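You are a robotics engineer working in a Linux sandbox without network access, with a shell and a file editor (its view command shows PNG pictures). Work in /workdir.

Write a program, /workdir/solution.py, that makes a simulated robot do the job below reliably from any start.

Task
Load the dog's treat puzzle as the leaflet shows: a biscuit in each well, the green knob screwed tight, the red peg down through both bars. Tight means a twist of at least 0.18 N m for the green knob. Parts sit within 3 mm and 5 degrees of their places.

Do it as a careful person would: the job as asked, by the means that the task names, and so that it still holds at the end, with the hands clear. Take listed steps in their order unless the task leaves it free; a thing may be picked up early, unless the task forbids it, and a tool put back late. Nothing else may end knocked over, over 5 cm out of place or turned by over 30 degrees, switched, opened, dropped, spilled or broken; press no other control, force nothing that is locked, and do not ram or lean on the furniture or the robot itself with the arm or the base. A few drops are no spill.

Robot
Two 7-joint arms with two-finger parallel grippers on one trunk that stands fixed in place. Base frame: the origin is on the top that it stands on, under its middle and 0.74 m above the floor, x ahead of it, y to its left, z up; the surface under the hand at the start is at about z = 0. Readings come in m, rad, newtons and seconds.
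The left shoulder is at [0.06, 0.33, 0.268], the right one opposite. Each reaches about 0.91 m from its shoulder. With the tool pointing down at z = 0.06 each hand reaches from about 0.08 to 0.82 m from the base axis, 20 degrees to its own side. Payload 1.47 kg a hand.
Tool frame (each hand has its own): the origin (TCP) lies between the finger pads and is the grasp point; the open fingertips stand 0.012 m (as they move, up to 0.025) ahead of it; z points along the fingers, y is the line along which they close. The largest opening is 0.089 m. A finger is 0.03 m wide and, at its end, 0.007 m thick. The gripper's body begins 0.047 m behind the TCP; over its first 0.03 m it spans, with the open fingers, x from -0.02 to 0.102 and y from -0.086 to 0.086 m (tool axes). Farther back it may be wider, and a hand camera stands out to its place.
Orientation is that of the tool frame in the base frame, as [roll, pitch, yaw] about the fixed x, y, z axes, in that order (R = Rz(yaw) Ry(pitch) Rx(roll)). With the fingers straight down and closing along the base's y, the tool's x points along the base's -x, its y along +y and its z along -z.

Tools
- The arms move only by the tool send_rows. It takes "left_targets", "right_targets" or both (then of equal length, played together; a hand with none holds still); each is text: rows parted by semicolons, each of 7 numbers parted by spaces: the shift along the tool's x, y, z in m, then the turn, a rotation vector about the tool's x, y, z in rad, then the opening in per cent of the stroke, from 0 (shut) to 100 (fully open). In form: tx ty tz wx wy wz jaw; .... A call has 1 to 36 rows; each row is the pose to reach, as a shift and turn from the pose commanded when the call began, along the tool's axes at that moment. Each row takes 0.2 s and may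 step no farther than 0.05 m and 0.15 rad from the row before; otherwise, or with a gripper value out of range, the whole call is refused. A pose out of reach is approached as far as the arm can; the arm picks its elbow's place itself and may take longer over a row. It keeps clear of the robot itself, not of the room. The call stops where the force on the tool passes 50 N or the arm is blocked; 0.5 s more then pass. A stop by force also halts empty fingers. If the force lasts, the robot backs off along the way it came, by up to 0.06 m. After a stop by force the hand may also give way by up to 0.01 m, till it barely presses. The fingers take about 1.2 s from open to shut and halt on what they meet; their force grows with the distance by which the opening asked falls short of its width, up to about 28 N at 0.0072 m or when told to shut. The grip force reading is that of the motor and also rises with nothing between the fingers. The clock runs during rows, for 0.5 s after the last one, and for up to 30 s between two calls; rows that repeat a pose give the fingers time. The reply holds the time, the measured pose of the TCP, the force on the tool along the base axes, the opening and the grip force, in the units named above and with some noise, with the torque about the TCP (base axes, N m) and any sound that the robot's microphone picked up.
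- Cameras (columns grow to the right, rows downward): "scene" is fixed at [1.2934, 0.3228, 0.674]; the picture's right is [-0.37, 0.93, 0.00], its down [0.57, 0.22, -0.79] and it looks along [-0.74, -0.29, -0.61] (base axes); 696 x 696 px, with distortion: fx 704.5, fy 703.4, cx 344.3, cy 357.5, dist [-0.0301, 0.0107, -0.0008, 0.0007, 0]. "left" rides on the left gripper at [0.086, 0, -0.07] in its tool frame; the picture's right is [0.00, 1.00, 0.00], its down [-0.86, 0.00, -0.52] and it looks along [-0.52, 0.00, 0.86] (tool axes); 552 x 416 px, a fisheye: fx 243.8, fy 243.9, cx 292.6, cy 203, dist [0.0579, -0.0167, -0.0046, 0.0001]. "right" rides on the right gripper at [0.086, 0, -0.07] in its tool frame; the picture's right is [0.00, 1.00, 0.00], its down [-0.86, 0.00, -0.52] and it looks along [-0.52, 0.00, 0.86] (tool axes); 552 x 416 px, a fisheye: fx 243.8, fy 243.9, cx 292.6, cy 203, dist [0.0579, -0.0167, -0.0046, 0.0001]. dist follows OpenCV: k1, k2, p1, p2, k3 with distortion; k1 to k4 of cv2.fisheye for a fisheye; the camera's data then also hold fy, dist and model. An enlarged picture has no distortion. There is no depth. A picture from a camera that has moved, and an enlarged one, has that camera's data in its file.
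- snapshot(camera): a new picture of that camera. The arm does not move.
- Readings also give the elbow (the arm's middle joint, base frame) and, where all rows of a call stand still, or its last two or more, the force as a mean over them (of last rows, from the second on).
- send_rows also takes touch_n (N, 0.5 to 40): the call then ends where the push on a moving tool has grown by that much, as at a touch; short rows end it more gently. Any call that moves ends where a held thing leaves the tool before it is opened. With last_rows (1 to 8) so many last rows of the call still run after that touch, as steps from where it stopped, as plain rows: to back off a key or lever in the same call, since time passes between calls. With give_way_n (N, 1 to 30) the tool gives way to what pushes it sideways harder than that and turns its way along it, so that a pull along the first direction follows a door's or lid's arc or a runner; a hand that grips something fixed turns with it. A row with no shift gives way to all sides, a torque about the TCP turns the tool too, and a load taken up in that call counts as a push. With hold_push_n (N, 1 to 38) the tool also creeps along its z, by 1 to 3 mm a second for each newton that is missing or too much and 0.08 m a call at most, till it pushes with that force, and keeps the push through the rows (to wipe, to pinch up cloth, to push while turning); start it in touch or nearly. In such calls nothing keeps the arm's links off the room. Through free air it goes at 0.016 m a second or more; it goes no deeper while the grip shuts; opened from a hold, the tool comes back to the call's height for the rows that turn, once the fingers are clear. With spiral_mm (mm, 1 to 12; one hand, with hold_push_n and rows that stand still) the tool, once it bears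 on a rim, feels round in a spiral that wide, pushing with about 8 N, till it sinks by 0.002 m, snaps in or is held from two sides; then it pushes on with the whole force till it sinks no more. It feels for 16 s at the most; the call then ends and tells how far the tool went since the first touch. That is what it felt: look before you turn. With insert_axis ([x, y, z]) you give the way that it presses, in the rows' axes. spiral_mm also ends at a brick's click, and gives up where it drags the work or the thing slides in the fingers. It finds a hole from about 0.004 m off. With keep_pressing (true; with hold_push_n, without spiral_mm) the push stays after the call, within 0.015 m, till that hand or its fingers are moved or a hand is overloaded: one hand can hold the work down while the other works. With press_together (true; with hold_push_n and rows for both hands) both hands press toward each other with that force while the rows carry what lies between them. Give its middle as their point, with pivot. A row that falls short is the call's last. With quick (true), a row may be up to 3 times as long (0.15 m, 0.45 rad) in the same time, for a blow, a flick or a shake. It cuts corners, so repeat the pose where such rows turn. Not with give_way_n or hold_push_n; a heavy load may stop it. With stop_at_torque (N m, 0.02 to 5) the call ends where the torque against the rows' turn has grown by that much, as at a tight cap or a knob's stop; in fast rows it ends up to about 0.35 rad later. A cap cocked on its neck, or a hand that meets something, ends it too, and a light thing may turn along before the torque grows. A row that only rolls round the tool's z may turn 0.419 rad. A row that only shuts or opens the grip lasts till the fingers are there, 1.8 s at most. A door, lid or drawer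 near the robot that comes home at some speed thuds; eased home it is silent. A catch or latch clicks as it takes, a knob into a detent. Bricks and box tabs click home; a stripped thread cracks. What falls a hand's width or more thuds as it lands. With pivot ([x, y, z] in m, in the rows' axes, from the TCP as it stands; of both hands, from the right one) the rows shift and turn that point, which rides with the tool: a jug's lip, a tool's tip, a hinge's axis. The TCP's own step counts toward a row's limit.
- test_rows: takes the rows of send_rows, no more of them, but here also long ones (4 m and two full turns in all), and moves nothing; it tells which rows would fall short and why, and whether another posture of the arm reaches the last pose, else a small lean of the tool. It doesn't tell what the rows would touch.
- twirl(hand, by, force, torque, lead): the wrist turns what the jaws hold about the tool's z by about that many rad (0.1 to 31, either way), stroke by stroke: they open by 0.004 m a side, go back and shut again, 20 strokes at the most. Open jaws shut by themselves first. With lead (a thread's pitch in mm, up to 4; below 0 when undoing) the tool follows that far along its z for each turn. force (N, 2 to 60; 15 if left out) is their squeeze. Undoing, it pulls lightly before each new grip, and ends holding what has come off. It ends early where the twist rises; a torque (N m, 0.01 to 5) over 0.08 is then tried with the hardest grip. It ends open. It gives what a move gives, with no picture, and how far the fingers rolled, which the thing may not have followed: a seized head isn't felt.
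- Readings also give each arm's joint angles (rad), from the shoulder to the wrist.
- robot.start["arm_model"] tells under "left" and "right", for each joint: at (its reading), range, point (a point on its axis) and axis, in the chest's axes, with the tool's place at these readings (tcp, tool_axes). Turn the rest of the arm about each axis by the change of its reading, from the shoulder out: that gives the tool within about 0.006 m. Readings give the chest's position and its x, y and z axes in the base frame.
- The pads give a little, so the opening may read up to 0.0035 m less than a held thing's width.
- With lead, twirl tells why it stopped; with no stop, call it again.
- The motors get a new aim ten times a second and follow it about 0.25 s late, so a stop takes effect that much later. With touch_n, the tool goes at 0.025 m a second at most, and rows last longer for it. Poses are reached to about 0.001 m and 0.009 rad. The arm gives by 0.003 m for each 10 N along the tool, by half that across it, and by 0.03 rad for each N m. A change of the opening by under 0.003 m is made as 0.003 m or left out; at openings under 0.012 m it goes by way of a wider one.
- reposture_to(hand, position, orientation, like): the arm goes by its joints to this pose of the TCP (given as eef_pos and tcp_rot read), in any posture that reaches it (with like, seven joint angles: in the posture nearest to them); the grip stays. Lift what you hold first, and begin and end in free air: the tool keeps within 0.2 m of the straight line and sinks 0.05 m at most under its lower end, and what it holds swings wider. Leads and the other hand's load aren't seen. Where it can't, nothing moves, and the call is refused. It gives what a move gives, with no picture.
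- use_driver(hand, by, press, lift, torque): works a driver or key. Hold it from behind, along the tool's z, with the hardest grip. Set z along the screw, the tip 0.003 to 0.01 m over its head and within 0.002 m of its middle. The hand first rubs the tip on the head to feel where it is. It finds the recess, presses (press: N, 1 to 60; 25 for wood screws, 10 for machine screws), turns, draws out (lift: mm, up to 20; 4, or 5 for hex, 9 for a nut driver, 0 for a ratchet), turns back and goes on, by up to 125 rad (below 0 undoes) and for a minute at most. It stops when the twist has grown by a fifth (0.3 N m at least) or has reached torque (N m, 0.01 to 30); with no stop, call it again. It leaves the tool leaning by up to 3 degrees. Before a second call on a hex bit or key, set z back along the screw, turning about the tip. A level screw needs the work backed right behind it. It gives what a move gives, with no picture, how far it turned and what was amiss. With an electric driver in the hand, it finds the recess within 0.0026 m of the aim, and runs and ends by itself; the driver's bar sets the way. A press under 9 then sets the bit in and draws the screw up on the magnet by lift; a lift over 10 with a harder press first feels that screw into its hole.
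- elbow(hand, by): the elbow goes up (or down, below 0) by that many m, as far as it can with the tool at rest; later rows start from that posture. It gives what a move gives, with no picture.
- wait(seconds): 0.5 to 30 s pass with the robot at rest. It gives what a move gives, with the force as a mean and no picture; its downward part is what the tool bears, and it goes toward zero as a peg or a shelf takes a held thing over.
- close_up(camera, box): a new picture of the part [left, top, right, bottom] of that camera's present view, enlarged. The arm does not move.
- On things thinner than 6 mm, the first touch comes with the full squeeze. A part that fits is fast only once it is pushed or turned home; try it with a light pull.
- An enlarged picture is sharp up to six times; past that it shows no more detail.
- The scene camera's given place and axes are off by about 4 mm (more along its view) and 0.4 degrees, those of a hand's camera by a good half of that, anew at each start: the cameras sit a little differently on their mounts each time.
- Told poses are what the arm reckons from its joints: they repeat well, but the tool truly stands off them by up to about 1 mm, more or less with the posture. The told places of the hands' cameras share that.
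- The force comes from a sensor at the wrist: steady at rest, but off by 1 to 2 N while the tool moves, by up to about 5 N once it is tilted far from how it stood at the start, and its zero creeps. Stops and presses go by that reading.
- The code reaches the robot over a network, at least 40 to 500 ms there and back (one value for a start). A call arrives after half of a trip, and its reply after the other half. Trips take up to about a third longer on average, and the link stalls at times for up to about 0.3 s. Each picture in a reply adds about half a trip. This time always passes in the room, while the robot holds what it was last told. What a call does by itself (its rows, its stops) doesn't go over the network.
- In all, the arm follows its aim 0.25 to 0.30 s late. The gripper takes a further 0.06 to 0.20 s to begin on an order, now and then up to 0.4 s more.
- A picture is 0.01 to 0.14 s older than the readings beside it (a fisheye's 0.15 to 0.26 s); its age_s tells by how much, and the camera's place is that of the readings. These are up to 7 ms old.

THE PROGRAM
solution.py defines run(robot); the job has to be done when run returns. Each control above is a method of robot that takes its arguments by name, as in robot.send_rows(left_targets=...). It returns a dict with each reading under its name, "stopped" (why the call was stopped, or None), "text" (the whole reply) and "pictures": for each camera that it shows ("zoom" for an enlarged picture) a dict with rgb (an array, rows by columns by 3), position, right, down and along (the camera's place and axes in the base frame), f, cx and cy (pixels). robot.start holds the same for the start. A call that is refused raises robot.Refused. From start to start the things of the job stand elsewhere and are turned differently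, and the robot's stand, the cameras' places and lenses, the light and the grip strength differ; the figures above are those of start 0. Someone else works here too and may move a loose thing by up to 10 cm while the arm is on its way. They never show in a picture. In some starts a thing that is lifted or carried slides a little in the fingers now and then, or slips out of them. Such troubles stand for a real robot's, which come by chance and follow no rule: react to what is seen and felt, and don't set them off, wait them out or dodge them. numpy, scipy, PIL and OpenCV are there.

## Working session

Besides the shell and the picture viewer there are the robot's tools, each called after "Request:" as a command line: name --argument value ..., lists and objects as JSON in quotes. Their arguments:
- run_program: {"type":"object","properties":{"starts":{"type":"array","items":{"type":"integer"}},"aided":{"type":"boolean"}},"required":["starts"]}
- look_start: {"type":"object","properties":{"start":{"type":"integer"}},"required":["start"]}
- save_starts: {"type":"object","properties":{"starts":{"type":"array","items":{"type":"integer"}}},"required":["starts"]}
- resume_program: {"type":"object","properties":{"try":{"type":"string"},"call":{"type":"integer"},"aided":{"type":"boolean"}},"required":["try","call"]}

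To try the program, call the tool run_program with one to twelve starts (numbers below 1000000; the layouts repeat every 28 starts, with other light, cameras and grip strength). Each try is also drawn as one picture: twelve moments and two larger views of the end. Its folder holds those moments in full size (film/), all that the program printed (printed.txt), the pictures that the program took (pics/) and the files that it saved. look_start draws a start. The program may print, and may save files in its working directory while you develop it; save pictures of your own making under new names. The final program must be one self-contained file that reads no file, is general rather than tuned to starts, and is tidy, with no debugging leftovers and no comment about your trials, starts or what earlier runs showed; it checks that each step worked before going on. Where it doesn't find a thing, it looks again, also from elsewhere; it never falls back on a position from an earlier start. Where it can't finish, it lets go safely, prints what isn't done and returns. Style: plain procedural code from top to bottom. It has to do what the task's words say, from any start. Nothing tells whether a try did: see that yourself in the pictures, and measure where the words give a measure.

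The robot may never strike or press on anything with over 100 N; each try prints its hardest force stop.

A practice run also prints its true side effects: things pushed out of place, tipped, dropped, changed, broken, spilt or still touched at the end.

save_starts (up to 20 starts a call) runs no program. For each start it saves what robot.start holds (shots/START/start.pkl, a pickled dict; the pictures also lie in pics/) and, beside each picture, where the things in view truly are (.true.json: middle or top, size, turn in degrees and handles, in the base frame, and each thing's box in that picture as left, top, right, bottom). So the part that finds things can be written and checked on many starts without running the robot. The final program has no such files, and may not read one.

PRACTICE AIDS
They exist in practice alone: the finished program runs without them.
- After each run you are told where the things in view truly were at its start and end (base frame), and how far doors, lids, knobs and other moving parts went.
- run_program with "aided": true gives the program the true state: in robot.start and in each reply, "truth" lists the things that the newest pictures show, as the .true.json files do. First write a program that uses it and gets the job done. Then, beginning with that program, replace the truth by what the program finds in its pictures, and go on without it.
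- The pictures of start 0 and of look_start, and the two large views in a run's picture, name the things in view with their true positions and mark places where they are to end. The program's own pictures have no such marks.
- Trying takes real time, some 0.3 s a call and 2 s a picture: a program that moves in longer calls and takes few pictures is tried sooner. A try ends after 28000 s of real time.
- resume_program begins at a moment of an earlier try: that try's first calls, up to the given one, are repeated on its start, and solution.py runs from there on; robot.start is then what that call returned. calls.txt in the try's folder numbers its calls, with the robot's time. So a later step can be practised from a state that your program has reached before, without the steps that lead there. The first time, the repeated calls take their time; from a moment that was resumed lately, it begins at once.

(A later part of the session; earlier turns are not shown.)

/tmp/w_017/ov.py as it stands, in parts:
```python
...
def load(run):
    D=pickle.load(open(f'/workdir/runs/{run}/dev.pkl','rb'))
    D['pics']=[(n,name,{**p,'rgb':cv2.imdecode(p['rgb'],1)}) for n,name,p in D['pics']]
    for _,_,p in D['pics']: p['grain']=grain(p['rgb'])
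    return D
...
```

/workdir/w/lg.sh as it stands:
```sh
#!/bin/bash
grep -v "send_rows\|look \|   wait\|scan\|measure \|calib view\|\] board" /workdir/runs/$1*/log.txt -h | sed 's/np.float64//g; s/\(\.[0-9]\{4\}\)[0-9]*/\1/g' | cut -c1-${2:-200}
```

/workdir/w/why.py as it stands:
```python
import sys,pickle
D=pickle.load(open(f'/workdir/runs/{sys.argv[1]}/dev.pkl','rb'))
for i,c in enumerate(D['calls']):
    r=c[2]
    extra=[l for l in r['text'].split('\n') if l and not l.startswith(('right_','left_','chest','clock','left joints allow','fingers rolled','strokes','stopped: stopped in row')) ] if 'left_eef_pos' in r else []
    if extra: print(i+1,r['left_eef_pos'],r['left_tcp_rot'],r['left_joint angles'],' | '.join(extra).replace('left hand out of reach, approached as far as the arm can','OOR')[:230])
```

Request:
run_program --starts '[12,16,18,19,20,22,23,24,27,43]' --aided true

```text
start 12: the program ran to its end; ended at 234 s after 120 calls; force stops 0; side effects: none; picture: runs/026_start12/film.png
truly, at the start (base frame, m): treat puzzle base middle [0.581, 0.008, 0.042], turned 177.0 degrees; blue bar middle [0.86, 0.064, 0.024], turned 178.0 degrees; yellow bar middle [0.856, -0.026, 0.02], turned 178.0 degrees; dog biscuit middle [0.37, 0.08, 0.013], turned 180.0 degrees; dog biscuit middle [0.169, -0.134, 0.007], turned -129.0 degrees; dog biscuit middle [0.139, 0.067, 0.007], turned -13.0 degrees; dog biscuit middle [0.374, -0.024, 0.013], turned -19.0 degrees; red peg middle [0.26, -0.035, 0.039], turned 180.0 degrees; green knob middle [0.311, -0.047, 0.019], turned 159.0 degrees; coffee maker water tank middle [0.552, -0.49, 0.277], turned 90.0 degrees; capsule coffee maker cord middle [0.44, -0.543, 0.189]; capsule coffee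 maker middle [0.65, -0.49, 0.285], turned 90.0 degrees; biscuit board middle [0.31, 0.02, 0.014], turned 180.0 degrees; coffee maker lid middle [0.721, -0.49, 0.399], turned to -0.0 degrees (shut 0.0, open 85.0); treat puzzle leaflet middle [0.71, 0.068, 0.109], turned 163.0 degrees
truly, at the end (base frame, m): treat puzzle base middle [0.581, 0.008, 0.042], turned 177.0 degrees; blue bar middle [0.868, 0.045, 0.024], turned 175.0 degrees; yellow bar middle [0.856, -0.03, 0.02], turned 177.0 degrees; dog biscuit middle [0.37, 0.08, 0.013], turned 180.0 degrees; dog biscuit middle [0.169, -0.134, 0.007], turned -129.0 degrees; dog biscuit middle [0.139, 0.067, 0.007], turned -13.0 degrees; dog biscuit middle [0.374, -0.024, 0.013], turned -19.0 degrees; red peg middle [0.26, -0.035, 0.039], turned 180.0 degrees; green knob middle [0.311, -0.047, 0.019], turned 159.0 degrees
truly, parts that move: coffee maker lid turns from 0 (shut) to 85 (open) degrees: -0 at the start, -0 to -0 on the way, -0 at the end
Trouble: cannot find the base of the puzzle
Trouble: cannot find the base of the puzzle
Not done: a biscuit in each well of the base; the blue bar on the post; a biscuit in each well of the blue bar; the yellow bar on the post; the knob screwed tight; the peg through both bars

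start 16: the program ran to its end; ended at 678 s after 350 calls; force stops 0; side effects: none; picture: runs/026_start16/film.png
truly, at the start (base frame, m): treat puzzle base middle [0.573, 0.01, 0.042], turned -178.0 degrees; blue bar middle [0.849, 0.065, 0.024], turned -177.0 degrees; yellow bar middle [0.854, -0.025, 0.02], turned -177.0 degrees; dog biscuit middle [0.37, 0.08, 0.013], turned 180.0 degrees; dog biscuit middle [0.128, 0.008, 0.007], turned -62.0 degrees; dog biscuit middle [0.194, 0.039, 0.007], turned -52.0 degrees; dog biscuit middle [0.37, 0.02, 0.013], turned 180.0 degrees; red peg middle [0.26, -0.035, 0.039], turned 180.0 degrees; green knob middle [0.312, -0.03, 0.019], turned 30.0 degrees; treat puzzle leaflet middle [0.629, -0.276, 0.133], turned 180.0 degrees; coffee maker water tank middle [0.552, -0.49, 0.277], turned 90.0 degrees; capsule coffee maker cord middle [0.44, -0.543, 0.189]; capsule coffee maker socket switch middle [0.398, -0.554, 0.309], turned to 9.0 degrees (shut -9.0, open 9.0); capsule coffee maker middle [0.65, -0.49, 0.285], turned 90.0 degrees; capsule coffee maker plug middle [0.406, -0.58, 0.275], turned 90.0 degrees; biscuit board middle [0.31, 0.02, 0.014], turned 180.0 degrees
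truly, at the end (base frame, m): treat puzzle base middle [0.573, 0.01, 0.042], turned -178.0 degrees; blue bar middle [0.573, 0.009, 0.048], turned -178.0 degrees; yellow bar middle [0.573, 0.009, 0.064], turned -178.0 degrees; dog biscuit middle [0.648, 0.013, 0.03], turned -178.0 degrees; dog biscuit middle [0.493, 0.006, 0.05], turned -59.0 degrees; dog biscuit middle [0.651, 0.012, 0.05], turned -47.0 degrees; dog biscuit middle [0.495, 0.006, 0.03], turned -177.0 degrees; red peg middle [0.527, 0.007, 0.059], turned -178.0 degrees; green knob middle [0.573, 0.01, 0.082], turned 17.0 degrees; capsule coffee maker socket switch middle [0.398, -0.554, 0.309], turned to 9.0 degrees (shut -9.0, open 9.0); biscuit board middle [0.31, 0.02, 0.014], turned 180.0 degrees; capsule coffee maker plug middle [0.406, -0.58, 0.275], turned 90.0 degrees; treat puzzle leaflet middle [0.629, -0.276, 0.133], turned 180.0 degrees; bar board middle [0.852, 0.02, 0.007], turned -177.0 degrees; capsule coffee maker cord middle [0.44, -0.543, 0.189]
truly, parts that move: capsule coffee maker socket switch turns from -9 (shut) to 9 (open) degrees: 9 at the start, 9 to 9 on the way, 9 at the end
The puzzle is loaded.

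start 18: the program ran to its end; ended at 831 s after 374 calls; force stops 0; side effects: none; picture: runs/026_start18/film.png
truly, at the start (base frame, m): treat puzzle base middle [0.577, 0.012, 0.042], turned -179.0 degrees; blue bar middle [0.841, 0.052, 0.024], turned -179.0 degrees; yellow bar middle [0.842, -0.038, 0.02], turned -179.0 degrees; dog biscuit middle [0.355, -0.125, 0.007], turned -95.0 degrees; dog biscuit middle [0.163, -0.087, 0.007], turned 18.0 degrees; dog biscuit middle [0.159, 0.007, 0.007], turned 129.0 degrees; dog biscuit middle [0.37, 0.02, 0.013], turned 180.0 degrees; red peg middle [0.293, -0.018, 0.014], turned -119.0 degrees; green knob middle [0.346, -0.024, 0.019], turned 93.0 degrees; treat puzzle leaflet middle [0.623, -0.244, 0.133], turned -177.0 degrees; coffee maker water tank middle [0.552, -0.49, 0.277], turned 90.0 degrees; biscuit board middle [0.31, 0.02, 0.014], turned 180.0 degrees; capsule coffee maker cord middle [0.44, -0.543, 0.189]; capsule coffee maker middle [0.65, -0.49, 0.285], turned 90.0 degrees; coffee maker power button middle [0.625, -0.52, 0.372], slid to -0.0 (shut 0.0, open 0.003); coffee maker lid middle [0.721, -0.49, 0.399], turned to -0.0 degrees (shut 0.0, open 85.0)
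truly, at the end (base frame, m): treat puzzle base middle [0.577, 0.013, 0.042], turned -179.0 degrees; blue bar middle [0.577, 0.013, 0.048], turned -179.0 degrees; yellow bar middle [0.577, 0.013, 0.064], turned -179.0 degrees; dog biscuit middle [0.499, 0.012, 0.03], turned -101.0 degrees; dog biscuit middle [0.499, 0.011, 0.05], turned 20.0 degrees; dog biscuit middle [0.654, 0.014, 0.05], turned 133.0 degrees; dog biscuit middle [0.655, 0.014, 0.03], turned 153.0 degrees; red peg middle [0.531, 0.011, 0.059], turned 73.0 degrees; green knob middle [0.577, 0.013, 0.082], turned 79.0 degrees; treat puzzle leaflet middle [0.623, -0.244, 0.133], turned -177.0 degrees; biscuit board middle [0.31, 0.02, 0.014], turned 180.0 degrees; bar board middle [0.842, 0.007, 0.007], turned -179.0 degrees; capsule coffee maker cord middle [0.44, -0.543, 0.189]
truly, parts that move: coffee maker power button slides from 0 (shut) to 3 (open) mm: -0 at the start, -0 to -0 on the way, -0 at the end; coffee maker lid turns from 0 (shut) to 85 (open) degrees: -0 at the start, -0 to -0 on the way, -0 at the end
The puzzle is loaded.

start 19: the program ran to its end; ended at 1124 s after 656 calls; force stops 0; side effects: none; picture: runs/026_start19/film.png
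truly, at the start (base frame, m): treat puzzle base middle [0.57, 0.02, 0.042], turned 180.0 degrees; blue bar middle [0.853, 0.053, 0.024], turned 174.0 degrees; yellow bar middle [0.844, -0.036, 0.02], turned 174.0 degrees; dog biscuit middle [0.172, -0.155, 0.007], turned 84.0 degrees; dog biscuit middle [0.144, -0.023, 0.007], turned 143.0 degrees; dog biscuit middle [0.127, 0.09, 0.007], turned -120.0 degrees; dog biscuit middle [0.246, 0.033, 0.013], turned 126.0 degrees; red peg middle [0.291, -0.048, 0.014], turned 139.0 degrees; green knob middle [0.345, -0.04, 0.019], turned 180.0 degrees; treat puzzle leaflet middle [0.596, -0.24, 0.133], turned -175.0 degrees; coffee maker water tank middle [0.552, -0.49, 0.277], turned 90.0 degrees; capsule coffee maker cord middle [0.44, -0.543, 0.189]; capsule coffee maker socket switch middle [0.398, -0.554, 0.309], turned to 9.0 degrees (shut -9.0, open 9.0); biscuit board middle [0.31, 0.02, 0.014], turned 180.0 degrees; capsule coffee maker plug middle [0.406, -0.58, 0.275], turned 90.0 degrees; capsule coffee maker middle [0.65, -0.49, 0.285], turned 90.0 degrees
truly, at the end (base frame, m): treat puzzle base middle [0.57, 0.02, 0.042], turned -180.0 degrees; blue bar middle [0.57, 0.021, 0.048], turned -180.0 degrees; yellow bar middle [0.57, 0.02, 0.064], turned -178.0 degrees; dog biscuit middle [0.649, 0.021, 0.05], turned 78.0 degrees; dog biscuit middle [0.491, 0.019, 0.03], turned 137.0 degrees; dog biscuit middle [0.493, 0.019, 0.05], turned -112.0 degrees; dog biscuit middle [0.646, 0.018, 0.03], turned 130.0 degrees; red peg middle [0.286, -0.044, 0.014], turned 138.0 degrees; green knob middle [0.57, 0.02, 0.082], turned 161.0 degrees; capsule coffee maker socket switch middle [0.398, -0.554, 0.309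], turned to 9.0 degrees (shut -9.0, open 9.0); capsule coffee maker plug middle [0.406, -0.58, 0.275], turned 90.0 degrees; treat puzzle leaflet middle [0.596, -0.24, 0.133], turned -175.0 degrees; biscuit board middle [0.31, 0.02, 0.014], turned 180.0 degrees; capsule coffee maker cord middle [0.44, -0.543, 0.189]; bar board middle [0.849, 0.009, 0.007], turned 174.0 degrees
truly, parts that move: capsule coffee maker socket switch turns from -9 (shut) to 9 (open) degrees: 9 at the start, 9 to 9 on the way, 9 at the end
Trouble: the arm stopped: stopped in row 6 (left hand): the held thing left the tool; the commanded pose is now the measured one
Trouble: the bars are not in line with the base
Trouble: the bars are not in line with the base
Trouble: the bars are not in line with the base
Trouble: the bars are not in line with the base
Trouble: the bars are not in line with the base
Trouble: the bars are not in line with the base
Trouble: the bars are not in line with the base
Trouble: the bars are not in line with the base
Not done: the peg through both bars

start 20: the program ran to its end; ended at 660 s after 350 calls; force stops 0; side effects: none; picture: runs/026_start20/film.png
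truly, at the start (base frame, m): treat puzzle base middle [0.577, 0.003, 0.042], turned -179.0 degrees; blue bar middle [0.855, 0.065, 0.024], turned 180.0 degrees; yellow bar middle [0.855, -0.025, 0.02], turned 180.0 degrees; dog biscuit middle [0.639, 0.137, 0.007], turned -54.0 degrees; dog biscuit middle [0.357, -0.101, 0.007], turned 59.0 degrees; dog biscuit middle [0.139, 0.007, 0.007], turned -125.0 degrees; dog biscuit middle [0.37, 0.02, 0.013], turned 180.0 degrees; red peg middle [0.294, -0.047, 0.014], turned 32.0 degrees; green knob middle [0.345, -0.04, 0.019], turned 180.0 degrees; treat puzzle leaflet middle [0.551, -0.247, 0.133], turned 179.0 degrees; coffee maker water tank middle [0.552, -0.49, 0.277], turned 90.0 degrees; biscuit board middle [0.31, 0.02, 0.014], turned 180.0 degrees; capsule coffee maker cord middle [0.44, -0.543, 0.189]; capsule coffee maker middle [0.65, -0.49, 0.285], turned 90.0 degrees
truly, at the end (base frame, m): treat puzzle base middle [0.576, 0.004, 0.042], turned -179.0 degrees; blue bar middle [0.576, 0.003, 0.048], turned -179.0 degrees; yellow bar middle [0.577, 0.003, 0.064], turned -178.0 degrees; dog biscuit middle [0.653, 0.005, 0.05], turned -58.0 degrees; dog biscuit middle [0.496, 0.003, 0.03], turned -27.0 degrees; dog biscuit middle [0.498, 0.002, 0.05], turned -130.0 degrees; dog biscuit middle [0.653, 0.005, 0.03], turned -178.0 degrees; red peg middle [0.53, 0.002, 0.059], turned 42.0 degrees; green knob middle [0.576, 0.004, 0.082], turned 164.0 degrees; treat puzzle leaflet middle [0.551, -0.247, 0.133], turned 179.0 degrees; biscuit board middle [0.31, 0.02, 0.014], turned 180.0 degrees; bar board middle [0.855, 0.02, 0.007], turned 180.0 degrees; capsule coffee maker cord middle [0.44, -0.543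, 0.189]
Trouble: the arm stopped: stopped in row 8 (left hand): the held thing left the tool; the commanded pose is now the measured one
The puzzle is loaded.

start 22: the program ran to its end; ended at 701 s after 362 calls; force stops 0; side effects: none; picture: runs/026_start22/film.png
truly, at the start (base frame, m): treat puzzle base middle [0.589, -0.002, 0.042], turned 179.0 degrees; blue bar middle [0.86, 0.057, 0.024], turned 176.0 degrees; yellow bar middle [0.854, -0.033, 0.02], turned 176.0 degrees; dog biscuit middle [0.37, 0.08, 0.013], turned 180.0 degrees; dog biscuit middle [0.169, -0.118, 0.007], turned -55.0 degrees; dog biscuit middle [0.237, 0.046, 0.013], turned 113.0 degrees; dog biscuit middle [0.37, 0.02, 0.013], turned 180.0 degrees; red peg middle [0.298, -0.01, 0.014], turned 78.0 degrees; green knob middle [0.345, -0.04, 0.019], turned 180.0 degrees; treat puzzle leaflet middle [0.571, -0.258, 0.133], turned 176.0 degrees; biscuit board middle [0.31, 0.02, 0.014], turned 180.0 degrees; coffee maker water tank middle [0.552, -0.49, 0.277], turned 90.0 degrees; coffee maker brew button middle [0.625, -0.46, 0.372], slid to -0.0 (shut 0.0, open 0.003); capsule coffee maker cord middle [0.44, -0.543, 0.189]; capsule coffee maker plug middle [0.406, -0.58, 0.275], turned 90.0 degrees; coffee maker power button middle [0.625, -0.52, 0.372], slid to -0.0 (shut 0.0, open 0.003)
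truly, at the end (base frame, m): treat puzzle base middle [0.589, -0.002, 0.042], turned 179.0 degrees; blue bar middle [0.589, -0.002, 0.048], turned 180.0 degrees; yellow bar middle [0.589, -0.002, 0.064], turned 180.0 degrees; dog biscuit middle [0.664, -0.004, 0.03], turned 179.0 degrees; dog biscuit middle [0.511, -0.002, 0.05], turned -50.0 degrees; dog biscuit middle [0.665, -0.001, 0.05], turned 111.0 degrees; dog biscuit middle [0.51, -0.001, 0.03], turned 180.0 degrees; red peg middle [0.544, -0.002, 0.059], turned -12.0 degrees; green knob middle [0.589, -0.002, 0.082], turned -170.0 degrees; treat puzzle leaflet middle [0.571, -0.258, 0.133], turned 176.0 degrees; biscuit board middle [0.31, 0.02, 0.014], turned 180.0 degrees; capsule coffee maker plug middle [0.406, -0.58, 0.275], turned 90.0 degrees; bar board middle [0.857, 0.012, 0.007], turned 176.0 degrees; capsule coffee maker cord middle [0.44, -0.543, 0.189]
truly, parts that move: coffee maker brew button slides from 0 (shut) to 3 (open) mm: -0 at the start, -0 to -0 on the way, -0 at the end; coffee maker power button slides from 0 (shut) to 3 (open) mm: -0 at the start, -0 to -0 on the way, -0 at the end
The puzzle is loaded.

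start 23: the program ran to its end; ended at 1154 s after 715 calls; force stops 0; side effects: none; picture: runs/026_start23/film.png
truly, at the start (base frame, m): treat puzzle base middle [0.581, 0.006, 0.042], turned 178.0 degrees; blue bar middle [0.859, 0.068, 0.024], turned 178.0 degrees; yellow bar middle [0.828, -0.035, 0.02], turned -7.0 degrees; dog biscuit middle [0.286, -0.197, 0.007], turned -40.0 degrees; dog biscuit middle [0.144, -0.137, 0.007], turned 156.0 degrees; dog biscuit middle [0.358, -0.181, 0.007], turned -156.0 degrees; dog biscuit middle [0.37, 0.02, 0.013], turned 180.0 degrees; red peg middle [0.26, -0.035, 0.039], turned 180.0 degrees; green knob middle [0.277, 0.025, 0.019], turned 79.0 degrees; biscuit board middle [0.31, 0.02, 0.014], turned 180.0 degrees; treat puzzle leaflet middle [0.64, -0.255, 0.133], turned -177.0 degrees; coffee maker water tank middle [0.552, -0.49, 0.277], turned 90.0 degrees; coffee maker brew button middle [0.625, -0.46, 0.372], slid to -0.0 (shut 0.0, open 0.003); capsule coffee maker cord middle [0.44, -0.543, 0.189]; capsule coffee maker plug middle [0.406, -0.58, 0.275], turned 90.0 degrees
truly, at the end (base frame, m): treat puzzle base middle [0.581, 0.006, 0.042], turned 178.0 degrees; blue bar middle [0.581, 0.006, 0.048], turned 178.0 degrees; yellow bar middle [0.582, 0.006, 0.064], turned 178.0 degrees; dog biscuit middle [0.657, 0.003, 0.05], turned -40.0 degrees; dog biscuit middle [0.503, 0.009, 0.05], turned 156.0 degrees; dog biscuit middle [0.502, 0.009, 0.03], turned -159.0 degrees; dog biscuit middle [0.657, 0.004, 0.03], turned 88.0 degrees; red peg middle [0.535, 0.008, 0.059], turned 178.0 degrees; green knob middle [0.581, 0.006, 0.082], turned 63.0 degrees; treat puzzle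 leaflet middle [0.64, -0.255, 0.133], turned -177.0 degrees; biscuit board middle [0.31, 0.02, 0.014], turned 180.0 degrees; capsule coffee maker plug middle [0.406, -0.58, 0.275], turned 90.0 degrees; bar board middle [0.858, 0.024, 0.007], turned 178.0 degrees; capsule coffee maker cord middle [0.44, -0.543, 0.189]
truly, parts that move: coffee maker brew button slides from 0 (shut) to 3 (open) mm: -0 at the start, -0 to -0 on the way, -0 at the end
o way there; nothing moved
Trouble: it found no way there; nothing moved
While backing off: it found no way there; nothing moved
While backing off: it found no way there; nothing moved
While backing off: it found no way there; nothing moved
Trouble: it found no way there; nothing moved
While backing off: it found no way there; nothing moved
While backing off: it found no way there; nothing moved
While backing off: it found no way there; nothing moved
Trouble: it found no way there; nothing moved
While backing off: it found no way there; nothing moved
While backing off: it found no way there; nothing moved
While backing off: it found no way there; nothing moved
Trouble: it found no way there; nothing moved
While backing off: it found no way there; nothing moved
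While backing off: it found no way there; nothing moved
While backing off: it found no way there; nothing moved
Trouble: it found no way there; nothing moved
While backing off: it found no way there; nothing moved
While backing off: it found no way there; nothing moved
While backing off: it found no way there; nothing moved
Trouble: it found no way there; nothing moved
While backing off: it found no way there; nothing moved
While backing off: it found no way there; nothing moved
While backing off: it found no way there; nothing moved
Trouble: it found no way there; nothing moved
While backing off: it found no way there; nothing moved
While backing off: it found no way there; nothing moved
While backing off: it found no way there; nothing moved
Trouble: it found no way there; nothing moved
While backing off: it found no way there; nothing moved
While backing off: it found no way there; nothing moved
While backing off: it found no way there; nothing moved
Trouble: it found no way there; nothing moved
While backing off: it found no way there; nothing moved
While backing off: it found no way there; nothing moved
While backing off: it found no way there; nothing moved
Trouble: it found no way there; nothing moved
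While backing off: it found no way there; nothing moved
While backing off: it found no way there; nothing moved
While backing off: it found no way there; nothing moved
Trouble: it found no way there; nothing moved
While backing off: it found no way there; nothing moved
While backing off: it found no way there; nothing moved
While backing off: it found no way there; nothing moved
Trouble: it found no way there; nothing moved
While backing off: the arm does not reach its goal
The puzzle is loaded.

start 24: the program ran to its end; ended at 1116 s after 554 calls; force stops 0; side effects: none; picture: runs/026_start24/film.png
truly, at the start (base frame, m): treat puzzle base middle [0.575, -0.015, 0.042], turned -177.0 degrees; blue bar middle [0.847, 0.056, 0.024], turned 178.0 degrees; yellow bar middle [0.844, -0.034, 0.02], turned 178.0 degrees; dog biscuit middle [0.154, 0.109, 0.007], turned 58.0 degrees; dog biscuit middle [0.171, -0.046, 0.007], turned 55.0 degrees; dog biscuit middle [0.264, 0.088, 0.013], turned 159.0 degrees; dog biscuit middle [0.37, 0.02, 0.013], turned 180.0 degrees; red peg middle [0.269, -0.067, 0.014], turned -96.0 degrees; green knob middle [0.345, -0.04, 0.019], turned 180.0 degrees; biscuit board middle [0.31, 0.02, 0.014], turned 180.0 degrees; treat puzzle leaflet middle [0.615, -0.271, 0.133], turned -180.0 degrees; coffee maker water tank middle [0.552, -0.49, 0.277], turned 90.0 degrees; capsule coffee maker socket switch middle [0.398, -0.554, 0.309], turned to 9.0 degrees (shut -9.0, open 9.0); coffee maker brew button middle [0.625, -0.46, 0.372], slid to -0.0 (shut 0.0, open 0.003); capsule coffee maker cord middle [0.44, -0.543, 0.189]; capsule coffee maker plug middle [0.406, -0.58, 0.275], turned 90.0 degrees
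truly, at the end (base frame, m): treat puzzle base middle [0.575, -0.015, 0.042], turned -176.0 degrees; blue bar middle [0.575, -0.015, 0.048], turned -176.0 degrees; yellow bar middle [0.576, -0.015, 0.064], turned -176.0 degrees; dog biscuit middle [0.496, -0.019, 0.05], turned 84.0 degrees; dog biscuit middle [0.651, -0.009, 0.05], turned 52.0 degrees; dog biscuit middle [0.653, -0.01, 0.03], turned 85.0 degrees; dog biscuit middle [0.497, -0.019, 0.03], turned -176.0 degrees; red peg middle [0.27, -0.063, 0.014], turned -96.0 degrees; green knob middle [0.575, -0.015, 0.082], turned 166.0 degrees; capsule coffee maker socket switch middle [0.398, -0.554, 0.309], turned to 9.0 degrees (shut -9.0, open 9.0); capsule coffee maker plug middle [0.406, -0.58, 0.275], turned 90.0 degrees; treat puzzle leaflet middle [0.615, -0.271, 0.133], turned -180.0 degrees; biscuit board middle [0.31, 0.02, 0.014], turned 180.0 degrees; capsule coffee maker cord middle [0.44, -0.543, 0.189]; bar board middle [0.845, 0.011, 0.007], turned 178.0 degrees
truly, parts that move: capsule coffee maker socket switch turns from -9 (shut) to 9 (open) degrees: 9 at the start, 9 to 9 on the way, 9 at the end; coffee maker brew button slides from 0 (shut) to 3 (open) mm: -0 at the start, -0 to -0 on the way, -0 at the end
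Trouble: the fingers cannot get at the peg
Trouble: the fingers cannot get at the peg
Trouble: the fingers cannot get at the peg
Trouble: the fingers cannot get at the peg
Trouble: the fingers cannot get at the peg
Trouble: the fingers cannot get at the peg
Trouble: the fingers cannot get at the peg
Trouble: the fingers cannot get at the peg
Not done: the peg through both bars

start 27: the program ran to its end; ended at 793 s after 370 calls; force stops 0; side effects: none; picture: runs/026_start27/film.png
truly, at the start (base frame, m): treat puzzle base middle [0.57, 0.02, 0.042], turned 180.0 degrees; blue bar middle [0.84, 0.068, 0.024], turned -178.0 degrees; yellow bar middle [0.833, -0.063, 0.018], turned 156.0 degrees; dog biscuit middle [0.239, 0.031, 0.013], turned -20.0 degrees; dog biscuit middle [0.133, 0.115, 0.007], turned 73.0 degrees; dog biscuit middle [0.301, -0.127, 0.007], turned -131.0 degrees; dog biscuit middle [0.37, 0.02, 0.013], turned 180.0 degrees; red peg middle [0.281, -0.003, 0.014], turned 31.0 degrees; green knob middle [0.29, -0.062, 0.019], turned -147.0 degrees; treat puzzle leaflet middle [0.564, -0.265, 0.133], turned 179.0 degrees; biscuit board middle [0.31, 0.02, 0.014], turned 180.0 degrees; coffee maker water tank middle [0.552, -0.49, 0.277], turned 90.0 degrees; capsule coffee maker socket switch middle [0.398, -0.554, 0.309], turned to 9.0 degrees (shut -9.0, open 9.0); capsule coffee maker cord middle [0.44, -0.543, 0.189]
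truly, at the end (base frame, m): treat puzzle base middle [0.57, 0.02, 0.042], turned -180.0 degrees; blue bar middle [0.569, 0.019, 0.048], turned -180.0 degrees; yellow bar middle [0.57, 0.019, 0.064], turned -180.0 degrees; dog biscuit middle [0.647, 0.02, 0.03], turned -20.0 degrees; dog biscuit middle [0.491, 0.02, 0.05], turned 112.0 degrees; dog biscuit middle [0.645, 0.018, 0.05], turned -132.0 degrees; dog biscuit middle [0.489, 0.018, 0.03], turned -180.0 degrees; red peg middle [0.524, 0.019, 0.059], turned 26.0 degrees; green knob middle [0.57, 0.02, 0.082], turned -106.0 degrees; capsule coffee maker socket switch middle [0.398, -0.554, 0.309], turned to 9.0 degrees (shut -9.0, open 9.0); biscuit board middle [0.31, 0.02, 0.014], turned 180.0 degrees; treat puzzle leaflet middle [0.564, -0.265, 0.133], turned 179.0 degrees; capsule coffee maker plug middle [0.406, -0.58, 0.275], turned 90.0 degrees; bar board middle [0.842, 0.023, 0.007], turned -178.0 degrees; capsule coffee maker cord middle [0.44, -0.543, 0.189]
truly, parts that move: capsule coffee maker socket switch turns from -9 (shut) to 9 (open) degrees: 9 at the start, 9 to 9 on the way, 9 at the end
The puzzle is loaded.

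start 43: the program ran to its end; ended at 775 s after 388 calls; force stops 0; side effects: none; picture: runs/026_start43/film.png
truly, at the start (base frame, m): treat puzzle base middle [0.582, 0.008, 0.042], turned 178.0 degrees; blue bar middle [0.852, 0.05, 0.024], turned -178.0 degrees; yellow bar middle [0.855, -0.04, 0.02], turned -178.0 degrees; dog biscuit middle [0.277, -0.127, 0.007], turned -56.0 degrees; dog biscuit middle [0.228, 0.01, 0.013], turned -85.0 degrees; dog biscuit middle [0.148, 0.019, 0.007], turned -32.0 degrees; dog biscuit middle [0.265, 0.072, 0.013], turned -57.0 degrees; red peg middle [0.26, -0.035, 0.039], turned 180.0 degrees; green knob middle [0.307, -0.036, 0.019], turned 20.0 degrees; treat puzzle leaflet middle [0.593, -0.237, 0.133], turned 175.0 degrees; coffee maker water tank middle [0.552, -0.49, 0.277], turned 90.0 degrees; biscuit board middle [0.31, 0.02, 0.014], turned 180.0 degrees; capsule coffee maker cord middle [0.44, -0.543, 0.189]; capsule coffee maker middle [0.65, -0.49, 0.285], turned 90.0 degrees; coffee maker power button middle [0.625, -0.52, 0.372], slid to -0.0 (shut 0.0, open 0.003)
truly, at the end (base frame, m): treat puzzle base middle [0.594, 0.008, 0.042], turned 179.0 degrees; blue bar middle [0.595, 0.008, 0.048], turned 180.0 degrees; yellow bar middle [0.595, 0.008, 0.064], turned 180.0 degrees; dog biscuit middle [0.515, 0.006, 0.03], turned -50.0 degrees; dog biscuit middle [0.67, 0.009, 0.05], turned -88.0 degrees; dog biscuit middle [0.517, 0.008, 0.05], turned -28.0 degrees; dog biscuit middle [0.671, 0.006, 0.03], turned -52.0 degrees; red peg middle [0.549, 0.008, 0.059], turned -179.0 degrees; green knob middle [0.594, 0.008, 0.082], turned 13.0 degrees; treat puzzle leaflet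 middle [0.593, -0.237, 0.133], turned 175.0 degrees; capsule coffee maker socket switch middle [0.398, -0.554, 0.309], turned to 9.0 degrees (shut -9.0, open 9.0); capsule coffee maker plug middle [0.406, -0.58, 0.275], turned 90.0 degrees; biscuit board middle [0.31, 0.02, 0.014], turned 180.0 degrees; bar board middle [0.853, 0.005, 0.007], turned -178.0 degrees; capsule coffee maker cord middle [0.44, -0.543, 0.189]
truly, parts that move: coffee maker power button slides from 0 (shut) to 3 (open) mm: -0 at the start, -0 to -0 on the way, -0 at the end; capsule coffee maker socket switch turns from -9 (shut) to 9 (open) degrees: 9 at the start, 9 to 9 on the way, 9 at the end
Trouble: the fingers miss the biscuit
The puzzle is loaded.
```

```bash
cd /workdir; f() { sed 's/np.float64//g; s/\(\.[0-9]\{4\}\)[0-9]*/\1/g'; }; grep -E "seated|DONE|TROUBLE|twirl |line up (yellow|knob)|feel" runs/026_start19/log.txt | grep -v "   twirl" | f | cut -c1-130 | sed -n 3,26p; grep -A12 -m1 "DONE the knob" runs/026_start19/log.txt | head -0; awk '/DONE the knob/{p=1} p' runs/026_start19/log.txt | grep -E "send_rows" | sed -n 5,10p | f | cut -c1-150
```

```text
[131] seated blue bar -0.2104,-0.0736,-0.0151 y-14.3 t9.7
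[174] feel 0 0 -0.0005
[186] seated blue bar -0.0000,0.0004,0.0005 y0.1 t0.8
[186] DONE the blue bar on the post
[245] DONE a biscuit in each well of the blue bar
[283] line up yellow bar 0.5702,0.0195,0.0832 y0.2 t0.4 off 0.0014
[285] feel 0 0 0.0001
[297] seated yellow bar -0.0001,-0.0005,0.0001 y0.2 t1.5
[297] DONE the yellow bar on the post
[315] line up knob 0.5706,0.0194,0.1045 y0.4 t0.1 off 0.0009
[317] feel 0 0 -0.0004
[319] twirl 19.5480 7 None None
[320] twirl 15.7080 6 None None
[321] twirl 2.2170 3 the twist at the wrist rose to the torque asked for None
[331] seated knob -0.0006,-0.0001,0.0008 y179.7 t1.0
[331] DONE the knob screwed tight
[339] seated yellow bar -0.0006,-0.0006,-0.0005 y2.5 t1.9
[358] seated yellow bar -0.0004,-0.0004,-0.0009 y2.5 t1.5
[358] TROUBLE the bars are not in line with the base
[367] seated peg 0.2266,0.0459,-0.0631 y-123.1 t83.3
[375] seated yellow bar -0.0004,-0.0004,-0.0005 y2.5 t1.5
[394] seated yellow bar -0.0007,-0.0003,-0.0003 y2.5 t1.3
[394] TROUBLE the bars are not in line with the base
[409] seated peg 0.2249,0.0457,-0.0642 y-123.0 t83.4
[346]    send_rows {} n5 635.8000 [0.6478, 0.0192, 0.1142] [-3.142, 0.0, 0.0] F [-0.1, -0.4, -0.1] gap 0.0884 0.2000 J7 0.5570  2.3s
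[347]    send_rows {'touch_n': 4} n12 638.9000 [0.6475, 0.019, 0.0689] [-3.14, 0.0, 0.0] F [0.3, -0.4, 0.0] gap 0.0884 0.1000 J7 0.5640  2.3s
[348]    send_rows {} n1 644.5000 [0.6483, 0.0221, 0.0689] [-3.14, -0.003, 0.005] F [-2.0, 4.5, 1.7] gap 0.0484 17.0000 J7 0.5650  12.2s
[349]    send_rows {} n1 645.9000 [0.6484, 0.0222, 0.0689] [-3.14, -0.003, 0.005] F [0.5, -0.3, 0.1] gap 0.0568 0.0000 J7 0.5650  2.8s
[350]    send_rows {} n4 648.1000 [0.6475, 0.0188, 0.1133] [-3.142, 0.0, 0.0] F [0.1, -0.3, 0.1] gap 0.0568 0.1000 J7 0.5550  1.5s
[351]    send_rows {} n5 650.0000 [0.5631, -0.036, 0.2692] [3.14, 0.0, 0.0] F [0.2, -0.4, 0.4] gap 0.0568 0.1000 J7 0.6880  1.3s
```

```bash
cd /workdir; f() { sed 's/np.float64//g; s/\(\.[0-9]\{4\}\)[0-9]*/\1/g'; }; grep -B7 -m1 "no way there" runs/026_start23/log.txt | f | cut -c1-190; grep -E "TROUBLE" runs/026_start23/log.txt | cut -c1-60 | uniq -c -f1 | head -3;  grep -E "DONE" runs/026_start23/log.txt; python3 w/why.py 026_start23 | head -8 | cut -c1-330; echo; grep -E "locate (peg|board)" runs/026_start24/log.txt | head -3
```

```text
[152]    send_rows {} n1 198.9000 [0.8455, 0.0692, 0.0432] [3.138, -0.637, -0.033] F [0.2, -0.2, 0.4] gap 0.0460 28.0000 J7 0.1830  2.3s
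[153]    send_rows {} n4 200.5000 [0.8454, 0.0689, 0.104] [3.138, -0.637, -0.033] F [0.5, 0.0, -1.3] gap 0.0460 28.1000 J7 0.1850  2.9s
[154]    wait {'seconds': 0.8} n1 201.9000 [0.8455, 0.0689, 0.1036] [3.138, -0.637, -0.033] F [0.4, -0.2, -1.4] gap 0.0460 27.4000 J7 0.1850  1.9s
[155] look blue bar f 320.8000
[155] held blue bar 0.9864 slid [-0.78  0.22 -0.06] swung [-0.009  0.004 -0.005]
[156]    send_rows {} n9 205.5000 [0.5368, 0.2245, 0.0814] [-3.136, -0.632, -0.307] F [0.5, -0.4, -1.4] gap 0.0460 27.8000 J7 0.2810  6.4s
[157]    send_rows {} n7 208.9000 [0.5756, 0.265, 0.3008] [3.126, -0.077, -0.036] F [0.3, 0.1, -0.9] gap 0.0460 27.6000 J7 2.9780  7.0s
[157] TROUBLE it found no way there; nothing moved
      1 [61] TROUBLE the fingers miss the biscuit
      1 [157] TROUBLE it found no way there; nothing moved
      3 [162] TROUBLE in recover it found no way there; nothing move
[140] DONE a biscuit in each well of the base
[428] DONE the blue bar on the post
[487] DONE a biscuit in each well of the blue bar
[584] DONE the yellow bar on the post
[618] DONE the knob screwed tight
[661] DONE the peg through both bars
1 [0.4312, 0.1679, 0.2899] [-3.142, 0.0, 3.14] [0.689, -0.257, -0.248, 2.121, -0.065, 1.271, -2.674] right joints allow a turn about the tool's z of: [6.283, -1.047]
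157 [0.5756, 0.265, 0.3008] [3.126, -0.077, -0.036] [-2.779, -0.848, 2.347, 0.712, -2.541, -1.656, 2.978] OOR: row 6 (row 6: joint 6 at its end (1 is at the shoulder); short by 0.006 m and 0.017 rad)
158 [0.5747, 0.2649, 0.3065] [3.124, -0.073, -0.037] [-2.862, -0.833, 2.587, 0.642, -2.712, -1.662, 3.06] OOR: row 1 (row 1: joint 6, 7 at its end (1 is at the shoulder); short by 0.005 m and 0.0 rad)
161 [0.5418, 0.2264, 0.1009] [-3.133, -0.585, -0.286] [-3.068, -0.223, 3.068, 2.262, -2.059, -0.182, 1.836] OOR: row 6 (row 6: joint 1, 3 at its end (1 is at the shoulder); short by 0.021 m and 0.07 rad)
162 [0.5753, 0.2646, 0.3004] [3.129, -0.075, -0.037] [-2.761, -0.853, 2.299, 0.724, -2.508, -1.66, 2.964] OOR: row 6 (row 6: joint 6 at its end (1 is at the shoulder); short by 0.018 m and 0.052 rad)
163 [0.5732, 0.2654, 0.3119] [3.122, -0.082, -0.037] [-2.861, -0.812, 2.599, 0.66, -2.726, -1.655, 3.061] OOR: row 2 (row 2: joint 6, 7 at its end (1 is at the shoulder); short by 0.013 m and 0.0 rad)
166 [0.5405, 0.2282, 0.1012] [-3.122, -0.585, -0.29] [-3.025, -0.216, 3.021, 2.274, -2.035, -0.182, 1.812] OOR: row 6 (row 6: joint 1, 3 at its end (1 is at the shoulder); short by 0.01 m and 0.035 rad)
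167 [0.5749, 0.264, 0.3009] [3.124, -0.079, -0.037] [-2.754, -0.85, 2.283, 0.737, -2.496, -1.658, 2.957] OOR: row 6 (row 6: joint 6 at its end (1 is at the shoulder); short by 0.018 m and 0.052 rad)

[41] locate board 0.3103,0.0198,0.0090 y180.0 t0.0 0.9085
[319] locate peg 0.2488,-0.0601,0.0176 y171.6 t82.3 0.9350
[328] locate peg 0.2485,-0.0599,0.0175 y171.6 t82.3 0.9393Traceback (most recent call last):
  File "/workdir/w/why.py", line 6, in <module>
    if extra: print(i+1,r['left_eef_pos'],r['left_tcp_rot'],r['left_joint angles'],' | '.join(extra).replace('left hand out of reach, approached as far as the arm can','OOR')[:230])
              ~~~~~^^^^^^^^^^^^^^^^^^^^^^^^^^^^^^^^^^^^^^^^^^^^^^^^^^^^^^^^^^^^^^^^^^^^^^^^^^^^^^^^^^^^^^^^^^^^^^^^^^^^^^^^^^^^^^^^^^^^^^^^^^^^^^^^^^^^^^^^^^^^^^^^^^^^^^^^^^^^^^^^^^
BrokenPipeError: [Errno 32] Broken pipe
```

```bash
cd /workdir; cat > w/jh.py <<'EOF'
import sys,pickle,numpy as np
D=pickle.load(open(f'/workdir/runs/{sys.argv[1]}/dev.pkl','rb')); last=None
for i,c in enumerate(D['calls']):
    r=c[2]
    if 'left_joint angles' in r and int(sys.argv[2])<=i+1<=int(sys.argv[3]):
        j=np.array(r['left_joint angles'])
        if last is None or np.abs(j-last).max()>float(sys.argv[4]) or c[0]=='reposture_to':
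            print(i+1,c[0][:4],np.round(r['left_eef_pos'],2),np.round(r['left_tcp_rot'],1),j.round(1)); last=j
EOF
python3 w/jh.py 026_start23 100 157 0.5; echo; python3 w/jh.py 026_start23 330 400 0.9 | tail -12; python3 - <<'EOF'
import pickle,numpy as np
S=pickle.load(open('/workdir/shots/1/start.pkl','rb'))
m=S['arm_model']['left']
for j in m['joints'] if 'joints' in m else m: print(j if 'joints' in m else (j,m[j]))
print({k:v for k,v in m.items() if k!='joints'} if 'joints' in m else '')
EOF
```

```text
100 send [0.66 0.   0.08] [ 3.1  0.  -0. ] [-2.3 -1.   2.5  1.   0.6  1.3  0.2]
109 send [0.47 0.01 0.14] [-3.1 -0.   0. ] [-1.8 -0.4  2.4  2.   0.3  0.9  0.5]
141 send [0.75 0.01 0.19] [-3.1 -0.6 -0. ] [-2.2 -0.9  2.4  1.3  0.4  0.7  0.3]
156 send [0.54 0.22 0.08] [-3.1 -0.6 -0.3] [-2.9 -0.2  2.9  2.6 -0.5 -0.4  0.3]
157 send [0.58 0.26 0.3 ] [ 3.1 -0.1 -0. ] [-2.8 -0.8  2.3  0.7 -2.5 -1.7  3. ]

358 send [0.54 0.23 0.1 ] [-3.1 -0.6 -0.3] [-3.1 -0.2  3.1  2.3 -2.  -0.2  1.8]
359 send [0.57 0.26 0.3 ] [ 3.1 -0.1 -0. ] [-2.8 -0.8  2.4  0.7 -2.6 -1.7  3. ]
365 send [0.54 0.23 0.1 ] [-3.1 -0.6 -0.3] [-3.  -0.2  3.   2.3 -2.1 -0.2  1.9]
366 send [0.58 0.27 0.3 ] [ 3.1 -0.1 -0. ] [-2.8 -0.8  2.5  0.7 -2.7 -1.7  3. ]
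370 send [0.54 0.23 0.1 ] [-3.1 -0.6 -0.3] [-3.  -0.2  3.   2.2 -2.3 -0.2  2.1]
371 send [0.57 0.26 0.3 ] [ 3.1 -0.1 -0. ] [-2.8 -0.8  2.4  0.7 -2.6 -1.7  3. ]
375 send [0.54 0.23 0.1 ] [-3.1 -0.6 -0.3] [-3.  -0.2  3.   2.3 -2.  -0.2  1.8]
376 send [0.57 0.26 0.3 ] [ 3.1 -0.1 -0. ] [-2.7 -0.8  2.3  0.8 -2.5 -1.6  3. ]
382 send [0.54 0.23 0.1 ] [-3.1 -0.6 -0.3] [-2.9 -0.2  2.9  2.3 -1.9 -0.2  1.7]
389 send [0.54 0.22 0.04] [-3.1 -0.6 -0. ] [-2.5 -0.4  2.7  2.3 -2.4  0.1  2.7]
393 send [0.54 0.28 0.22] [-3.1 -0.  -0. ] [-2.4 -0.9  1.8  1.3 -2.3 -1.5  2.7]
395 repo [0.58 0.27 0.33] [-3.1  0.  -0. ] [-0.7  0.3  1.   1.6 -0.2  1.4  0.3]
('at', [1.01753, -0.39619, -0.35797, 2.11813, -0.13456, 1.40063, -2.43404])
('range', [[-3.05433, 3.05433], [-2.02458, 2.05949], [-3.05433, 3.05433], [-0.05236, 3.15905], [-3.05433, 3.05433], [-1.65806, 3.10669], [-3.05433, 3.05433]])
('point', [[0.06, 0.33, 0.0], [0.06, 0.33, 0.0], [0.0006, 0.4262, 0.2703], [0.0401, 0.3973, 0.2893], [0.3131, 0.1771, 0.3062], [0.3131, 0.1771, 0.3062], [0.3705, 0.1275, 0.2091]])
('axis', [[0.0, 0.0, -1.0], [0.8508, 0.5254, 0.0], [0.2027, -0.3283, -0.9226], [0.627, 0.7672, -0.1352], [-0.7478, 0.6414, 0.1715], [0.6506, 0.7594, -0.0031], [0.0036, 0.001, 1.0]])
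('slides', [False, False, False, False, False, False, False])
('tcp', [0.37, 0.1274, 0.0593])
('tool_axes', [[-1.0, 0.0009, 0.0036], [0.0009, 1.0, -0.001], [-0.0036, -0.001, -1.0]])
```

```bash
cd /workdir; cat > w/t16.py <<'EOF'
import pickle,glob,numpy as np,os
tot=mir=0
for f in sorted(glob.glob('/workdir/runs/02[36]_*/dev.pkl')):
    D=pickle.load(open(f,'rb')); last=None; out=[]; m=0;n=0
    for i,c in enumerate(D['calls']):
        r=c[2]
        if 'left_joint angles' not in r: continue
        j=np.array(r['left_joint angles'])
        if c[0]=='reposture_to' and i>8: out.append('%d %s'%(i+1,last.round(1).tolist()))
        last=j; n+=1; m+=abs(j[0])>1.9 or abs(j[2])>2
    print(f.split('/')[-2],'mirrored %.2f'%(m/n),*out)
EOF
python3 w/t16.py
```

```text
023_start0 mirrored 0.04
023_start10 mirrored 0.00 337 [-1.0, 0.5, 1.4, 1.5, -0.5, 1.5, 0.5]
023_start11 mirrored 0.23 137 [0.3, 0.8, -0.6, 0.7, -2.7, -1.7, 3.1]
023_start13 mirrored 0.19 127 [0.3, 0.8, -0.6, 0.7, -2.7, -1.7, 3.1] 252 [-2.8, -0.8, 2.5, 0.7, -2.7, -1.7, 3.1]
023_start2 mirrored 0.47 335 [-2.8, -0.8, 2.5, 0.7, -2.7, -1.6, 3.1]
023_start25 mirrored 0.01
023_start4 mirrored 0.15 118 [0.3, 0.8, -0.6, 0.7, -2.7, -1.7, 3.1] 252 [-1.0, 0.5, 1.4, 1.5, -0.5, 1.5, 0.5]
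023_start6 mirrored 0.19 225 [-1.0, 0.5, 1.5, 1.5, -0.5, 1.6, 0.5]
023_start7 mirrored 0.01 114 [0.3, 0.8, -0.6, 0.7, -2.7, -1.7, 3.1] 249 [-1.0, 0.5, 1.4, 1.5, -0.5, 1.5, 0.5]
023_start9 mirrored 0.12 437 [-2.8, -0.8, 2.5, 0.7, -2.7, -1.7, 3.1]
026_start12 mirrored 0.20 67 [0.4, 0.2, -0.4, 1.6, 0.1, 1.4, 0.1] 88 [-1.9, -0.6, 1.6, 1.5, 0.6, 1.6, -0.3]
026_start16 mirrored 0.15 232 [-1.0, 0.5, 1.5, 1.5, -0.5, 1.6, 0.5]
026_start18 mirrored 0.26 235 [-2.8, -0.8, 2.5, 0.7, -2.7, -1.7, 3.1] 364 [2.2, -0.4, -1.8, 1.6, -0.4, 1.5, 0.4]
026_start19 mirrored 0.18
026_start20 mirrored 0.00
026_start22 mirrored 0.15 135 [0.3, 0.8, -0.6, 0.7, -2.7, -1.7, 3.1] 253 [-2.8, -0.8, 2.6, 0.7, -2.7, -1.7, 3.1]
026_start23 mirrored 0.50 395 [-2.8, -0.8, 2.5, 0.7, -2.7, -1.7, 3.1]
026_start24 mirrored 0.34 238 [-2.8, -0.8, 2.5, 0.8, -2.7, -1.6, 3.1]
026_start27 mirrored 0.03
026_start43 mirrored 0.07 261 [-1.0, 0.5, 1.5, 1.5, -0.5, 1.5, 0.5]
```

```bash
cd /workdir; for d in runs/02[36]_*; do echo -n "${d##*start}: "; grep -E "seated (blue|yellow)" $d/log.txt | awk '{printf "%s%s ", substr($3,1,1), substr($6,2)}' | cut -c1-60; echo; done | grep -v '^$' | paste - - ; python3 - <<'EOF'
import pickle
D=pickle.load(open('/workdir/runs/026_start19/dev.pkl','rb')); last=None
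for i,c in enumerate(D['calls'][280:345],281):
    t=[(x['name'][:6],x.get('yaw'),x['centre']) for x in c[2].get('truth',[]) if x['name'] in('yellow bar','blue bar')]
    if t and t!=last: print(i,c[0],t); last=t
EOF
sed -n '/^\[316\]/,/^\[323\]/p' runs/026_start19/log.txt | grep "   " | cut -c1-175
```

```text
0: b0.1 y0.0 y-0.0 	10: b-0.1 b-0.0 y-0.0 y-0.0 
11: b0.1 y-0.1 y0.0 y0.1 y0.1 y0.1 y0.1 y0.1 y0.1 y0.1 	13: b-0.1 y0.0 y0.0 
2: b-6.5 b-4.9 b-19.8 b-0.1 y-0.1 y-0.1 	25: b0.4 y0.1 y0.1 
4: b0.2 y0.1 y0.1 	6: b-0.1 y0.2 y0.2 
7: b0.3 y0.1 y0.1 	9: b171.9 b-0.1 y-0.2 y-0.2 
12: 	16: b-0.1 y0.1 y0.1 
18: b-0.0 y0.4 y0.5 	19: b-14.3 b0.1 y0.2 y2.5 y2.5 y2.5 y2.5 y2.5 y2.4 y2.5 y2.4 y2.
20: b0.2 y-16.0 y0.4 y0.4 	22: b0.3 y0.2 y0.3 
23: b-0.1 y-0.2 y-0.2 	24: b0.1 y0.0 y0.0 y0.0 y0.0 y0.0 y0.0 y0.0 y0.0 y0.0 
27: b0.2 y0.2 y0.2 	43: b-0.0 y0.1 y0.3 
281 close_up [('blue b', -179.0, [0.57, 0.02, 0.048]), ('yellow', 180.0, [0.569, 0.019, 0.103])]
284 send_rows [('blue b', -179.0, [0.57, 0.02, 0.048]), ('yellow', 180.0, [0.57, 0.02, 0.092])]
285 send_rows [('blue b', -179.0, [0.57, 0.02, 0.048]), ('yellow', -180.0, [0.57, 0.02, 0.068])]
286 send_rows [('blue b', -179.0, [0.57, 0.02, 0.048]), ('yellow', -180.0, [0.57, 0.02, 0.066])]
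287 send_rows [('blue b', -179.0, [0.57, 0.02, 0.048]), ('yellow', -180.0, [0.57, 0.02, 0.064])]
318 send_rows [('blue b', -180.0, [0.57, 0.021, 0.048]), ('yellow', -177.0, [0.57, 0.02, 0.064])]
[316]    send_rows {} n3 445.2000 [0.5705, 0.0193, 0.1224] [3.14, 0.007, 0.005] F [0.2, -0.5, -0.2] gap 0.0340 27.4000 J7 0.9690  2.1s
[317]    send_rows {'touch_n': 3} n4 446.6000 [0.5707, 0.0194, 0.1146] [-3.138, -0.002, 0.005] F [0.3, -0.3, 0.1] gap 0.0340 28.2000 J7 0.9770  2.5s
[318]    send_rows {'touch_n': 3} n11 448.1000 [0.5708, 0.0199, 0.1122] [-3.14, -0.002, 0.005] F [0.5, 0.2, 0.3] gap 0.0340 28.1000 J7 0.9770 stopped in row 5 (left hand): the
[319]    twirl {'hand': 'left', 'by': 31, 'force': 20, 'torque': 0.3, 'lead': 1.25} n1 514.0000 [0.5701, 0.0197, 0.1084] [-3.136, 0.018, 2.45] F [0.0, -0.2, -0.1] gap 0.0504 0
[320]    twirl {'hand': 'left', 'by': 31, 'force': 20, 'torque': 0.3, 'lead': 1.25} n1 577.4000 [0.5699, 0.0196, 0.106] [-3.129, 0.007, 2.444] F [0.4, -0.3, 0.3] gap 0.0504 0.
[321]    twirl {'hand': 'left', 'by': 31, 'force': 20, 'torque': 0.3, 'lead': 1.25} n1 603.1000 [0.5703, 0.0203, 0.1053] [3.141, -0.014, -2.426] F [0.2, -0.3, 0.3] gap 0.0504 
[322]    send_rows {} n1 603.9000 [0.5703, 0.0203, 0.1053] [3.141, -0.014, -2.426] F [0.4, -0.3, 0.4] gap 0.0536 0.0000 J7 -1.6700  0.7s
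[323]    send_rows {} n3 605.1000 [0.5702, 0.0207, 0.1505] [-3.14, -0.014, -2.426] F [0.3, -0.6, -0.3] gap 0.0536 0.1000 J7 -1.6930  1.0s
```

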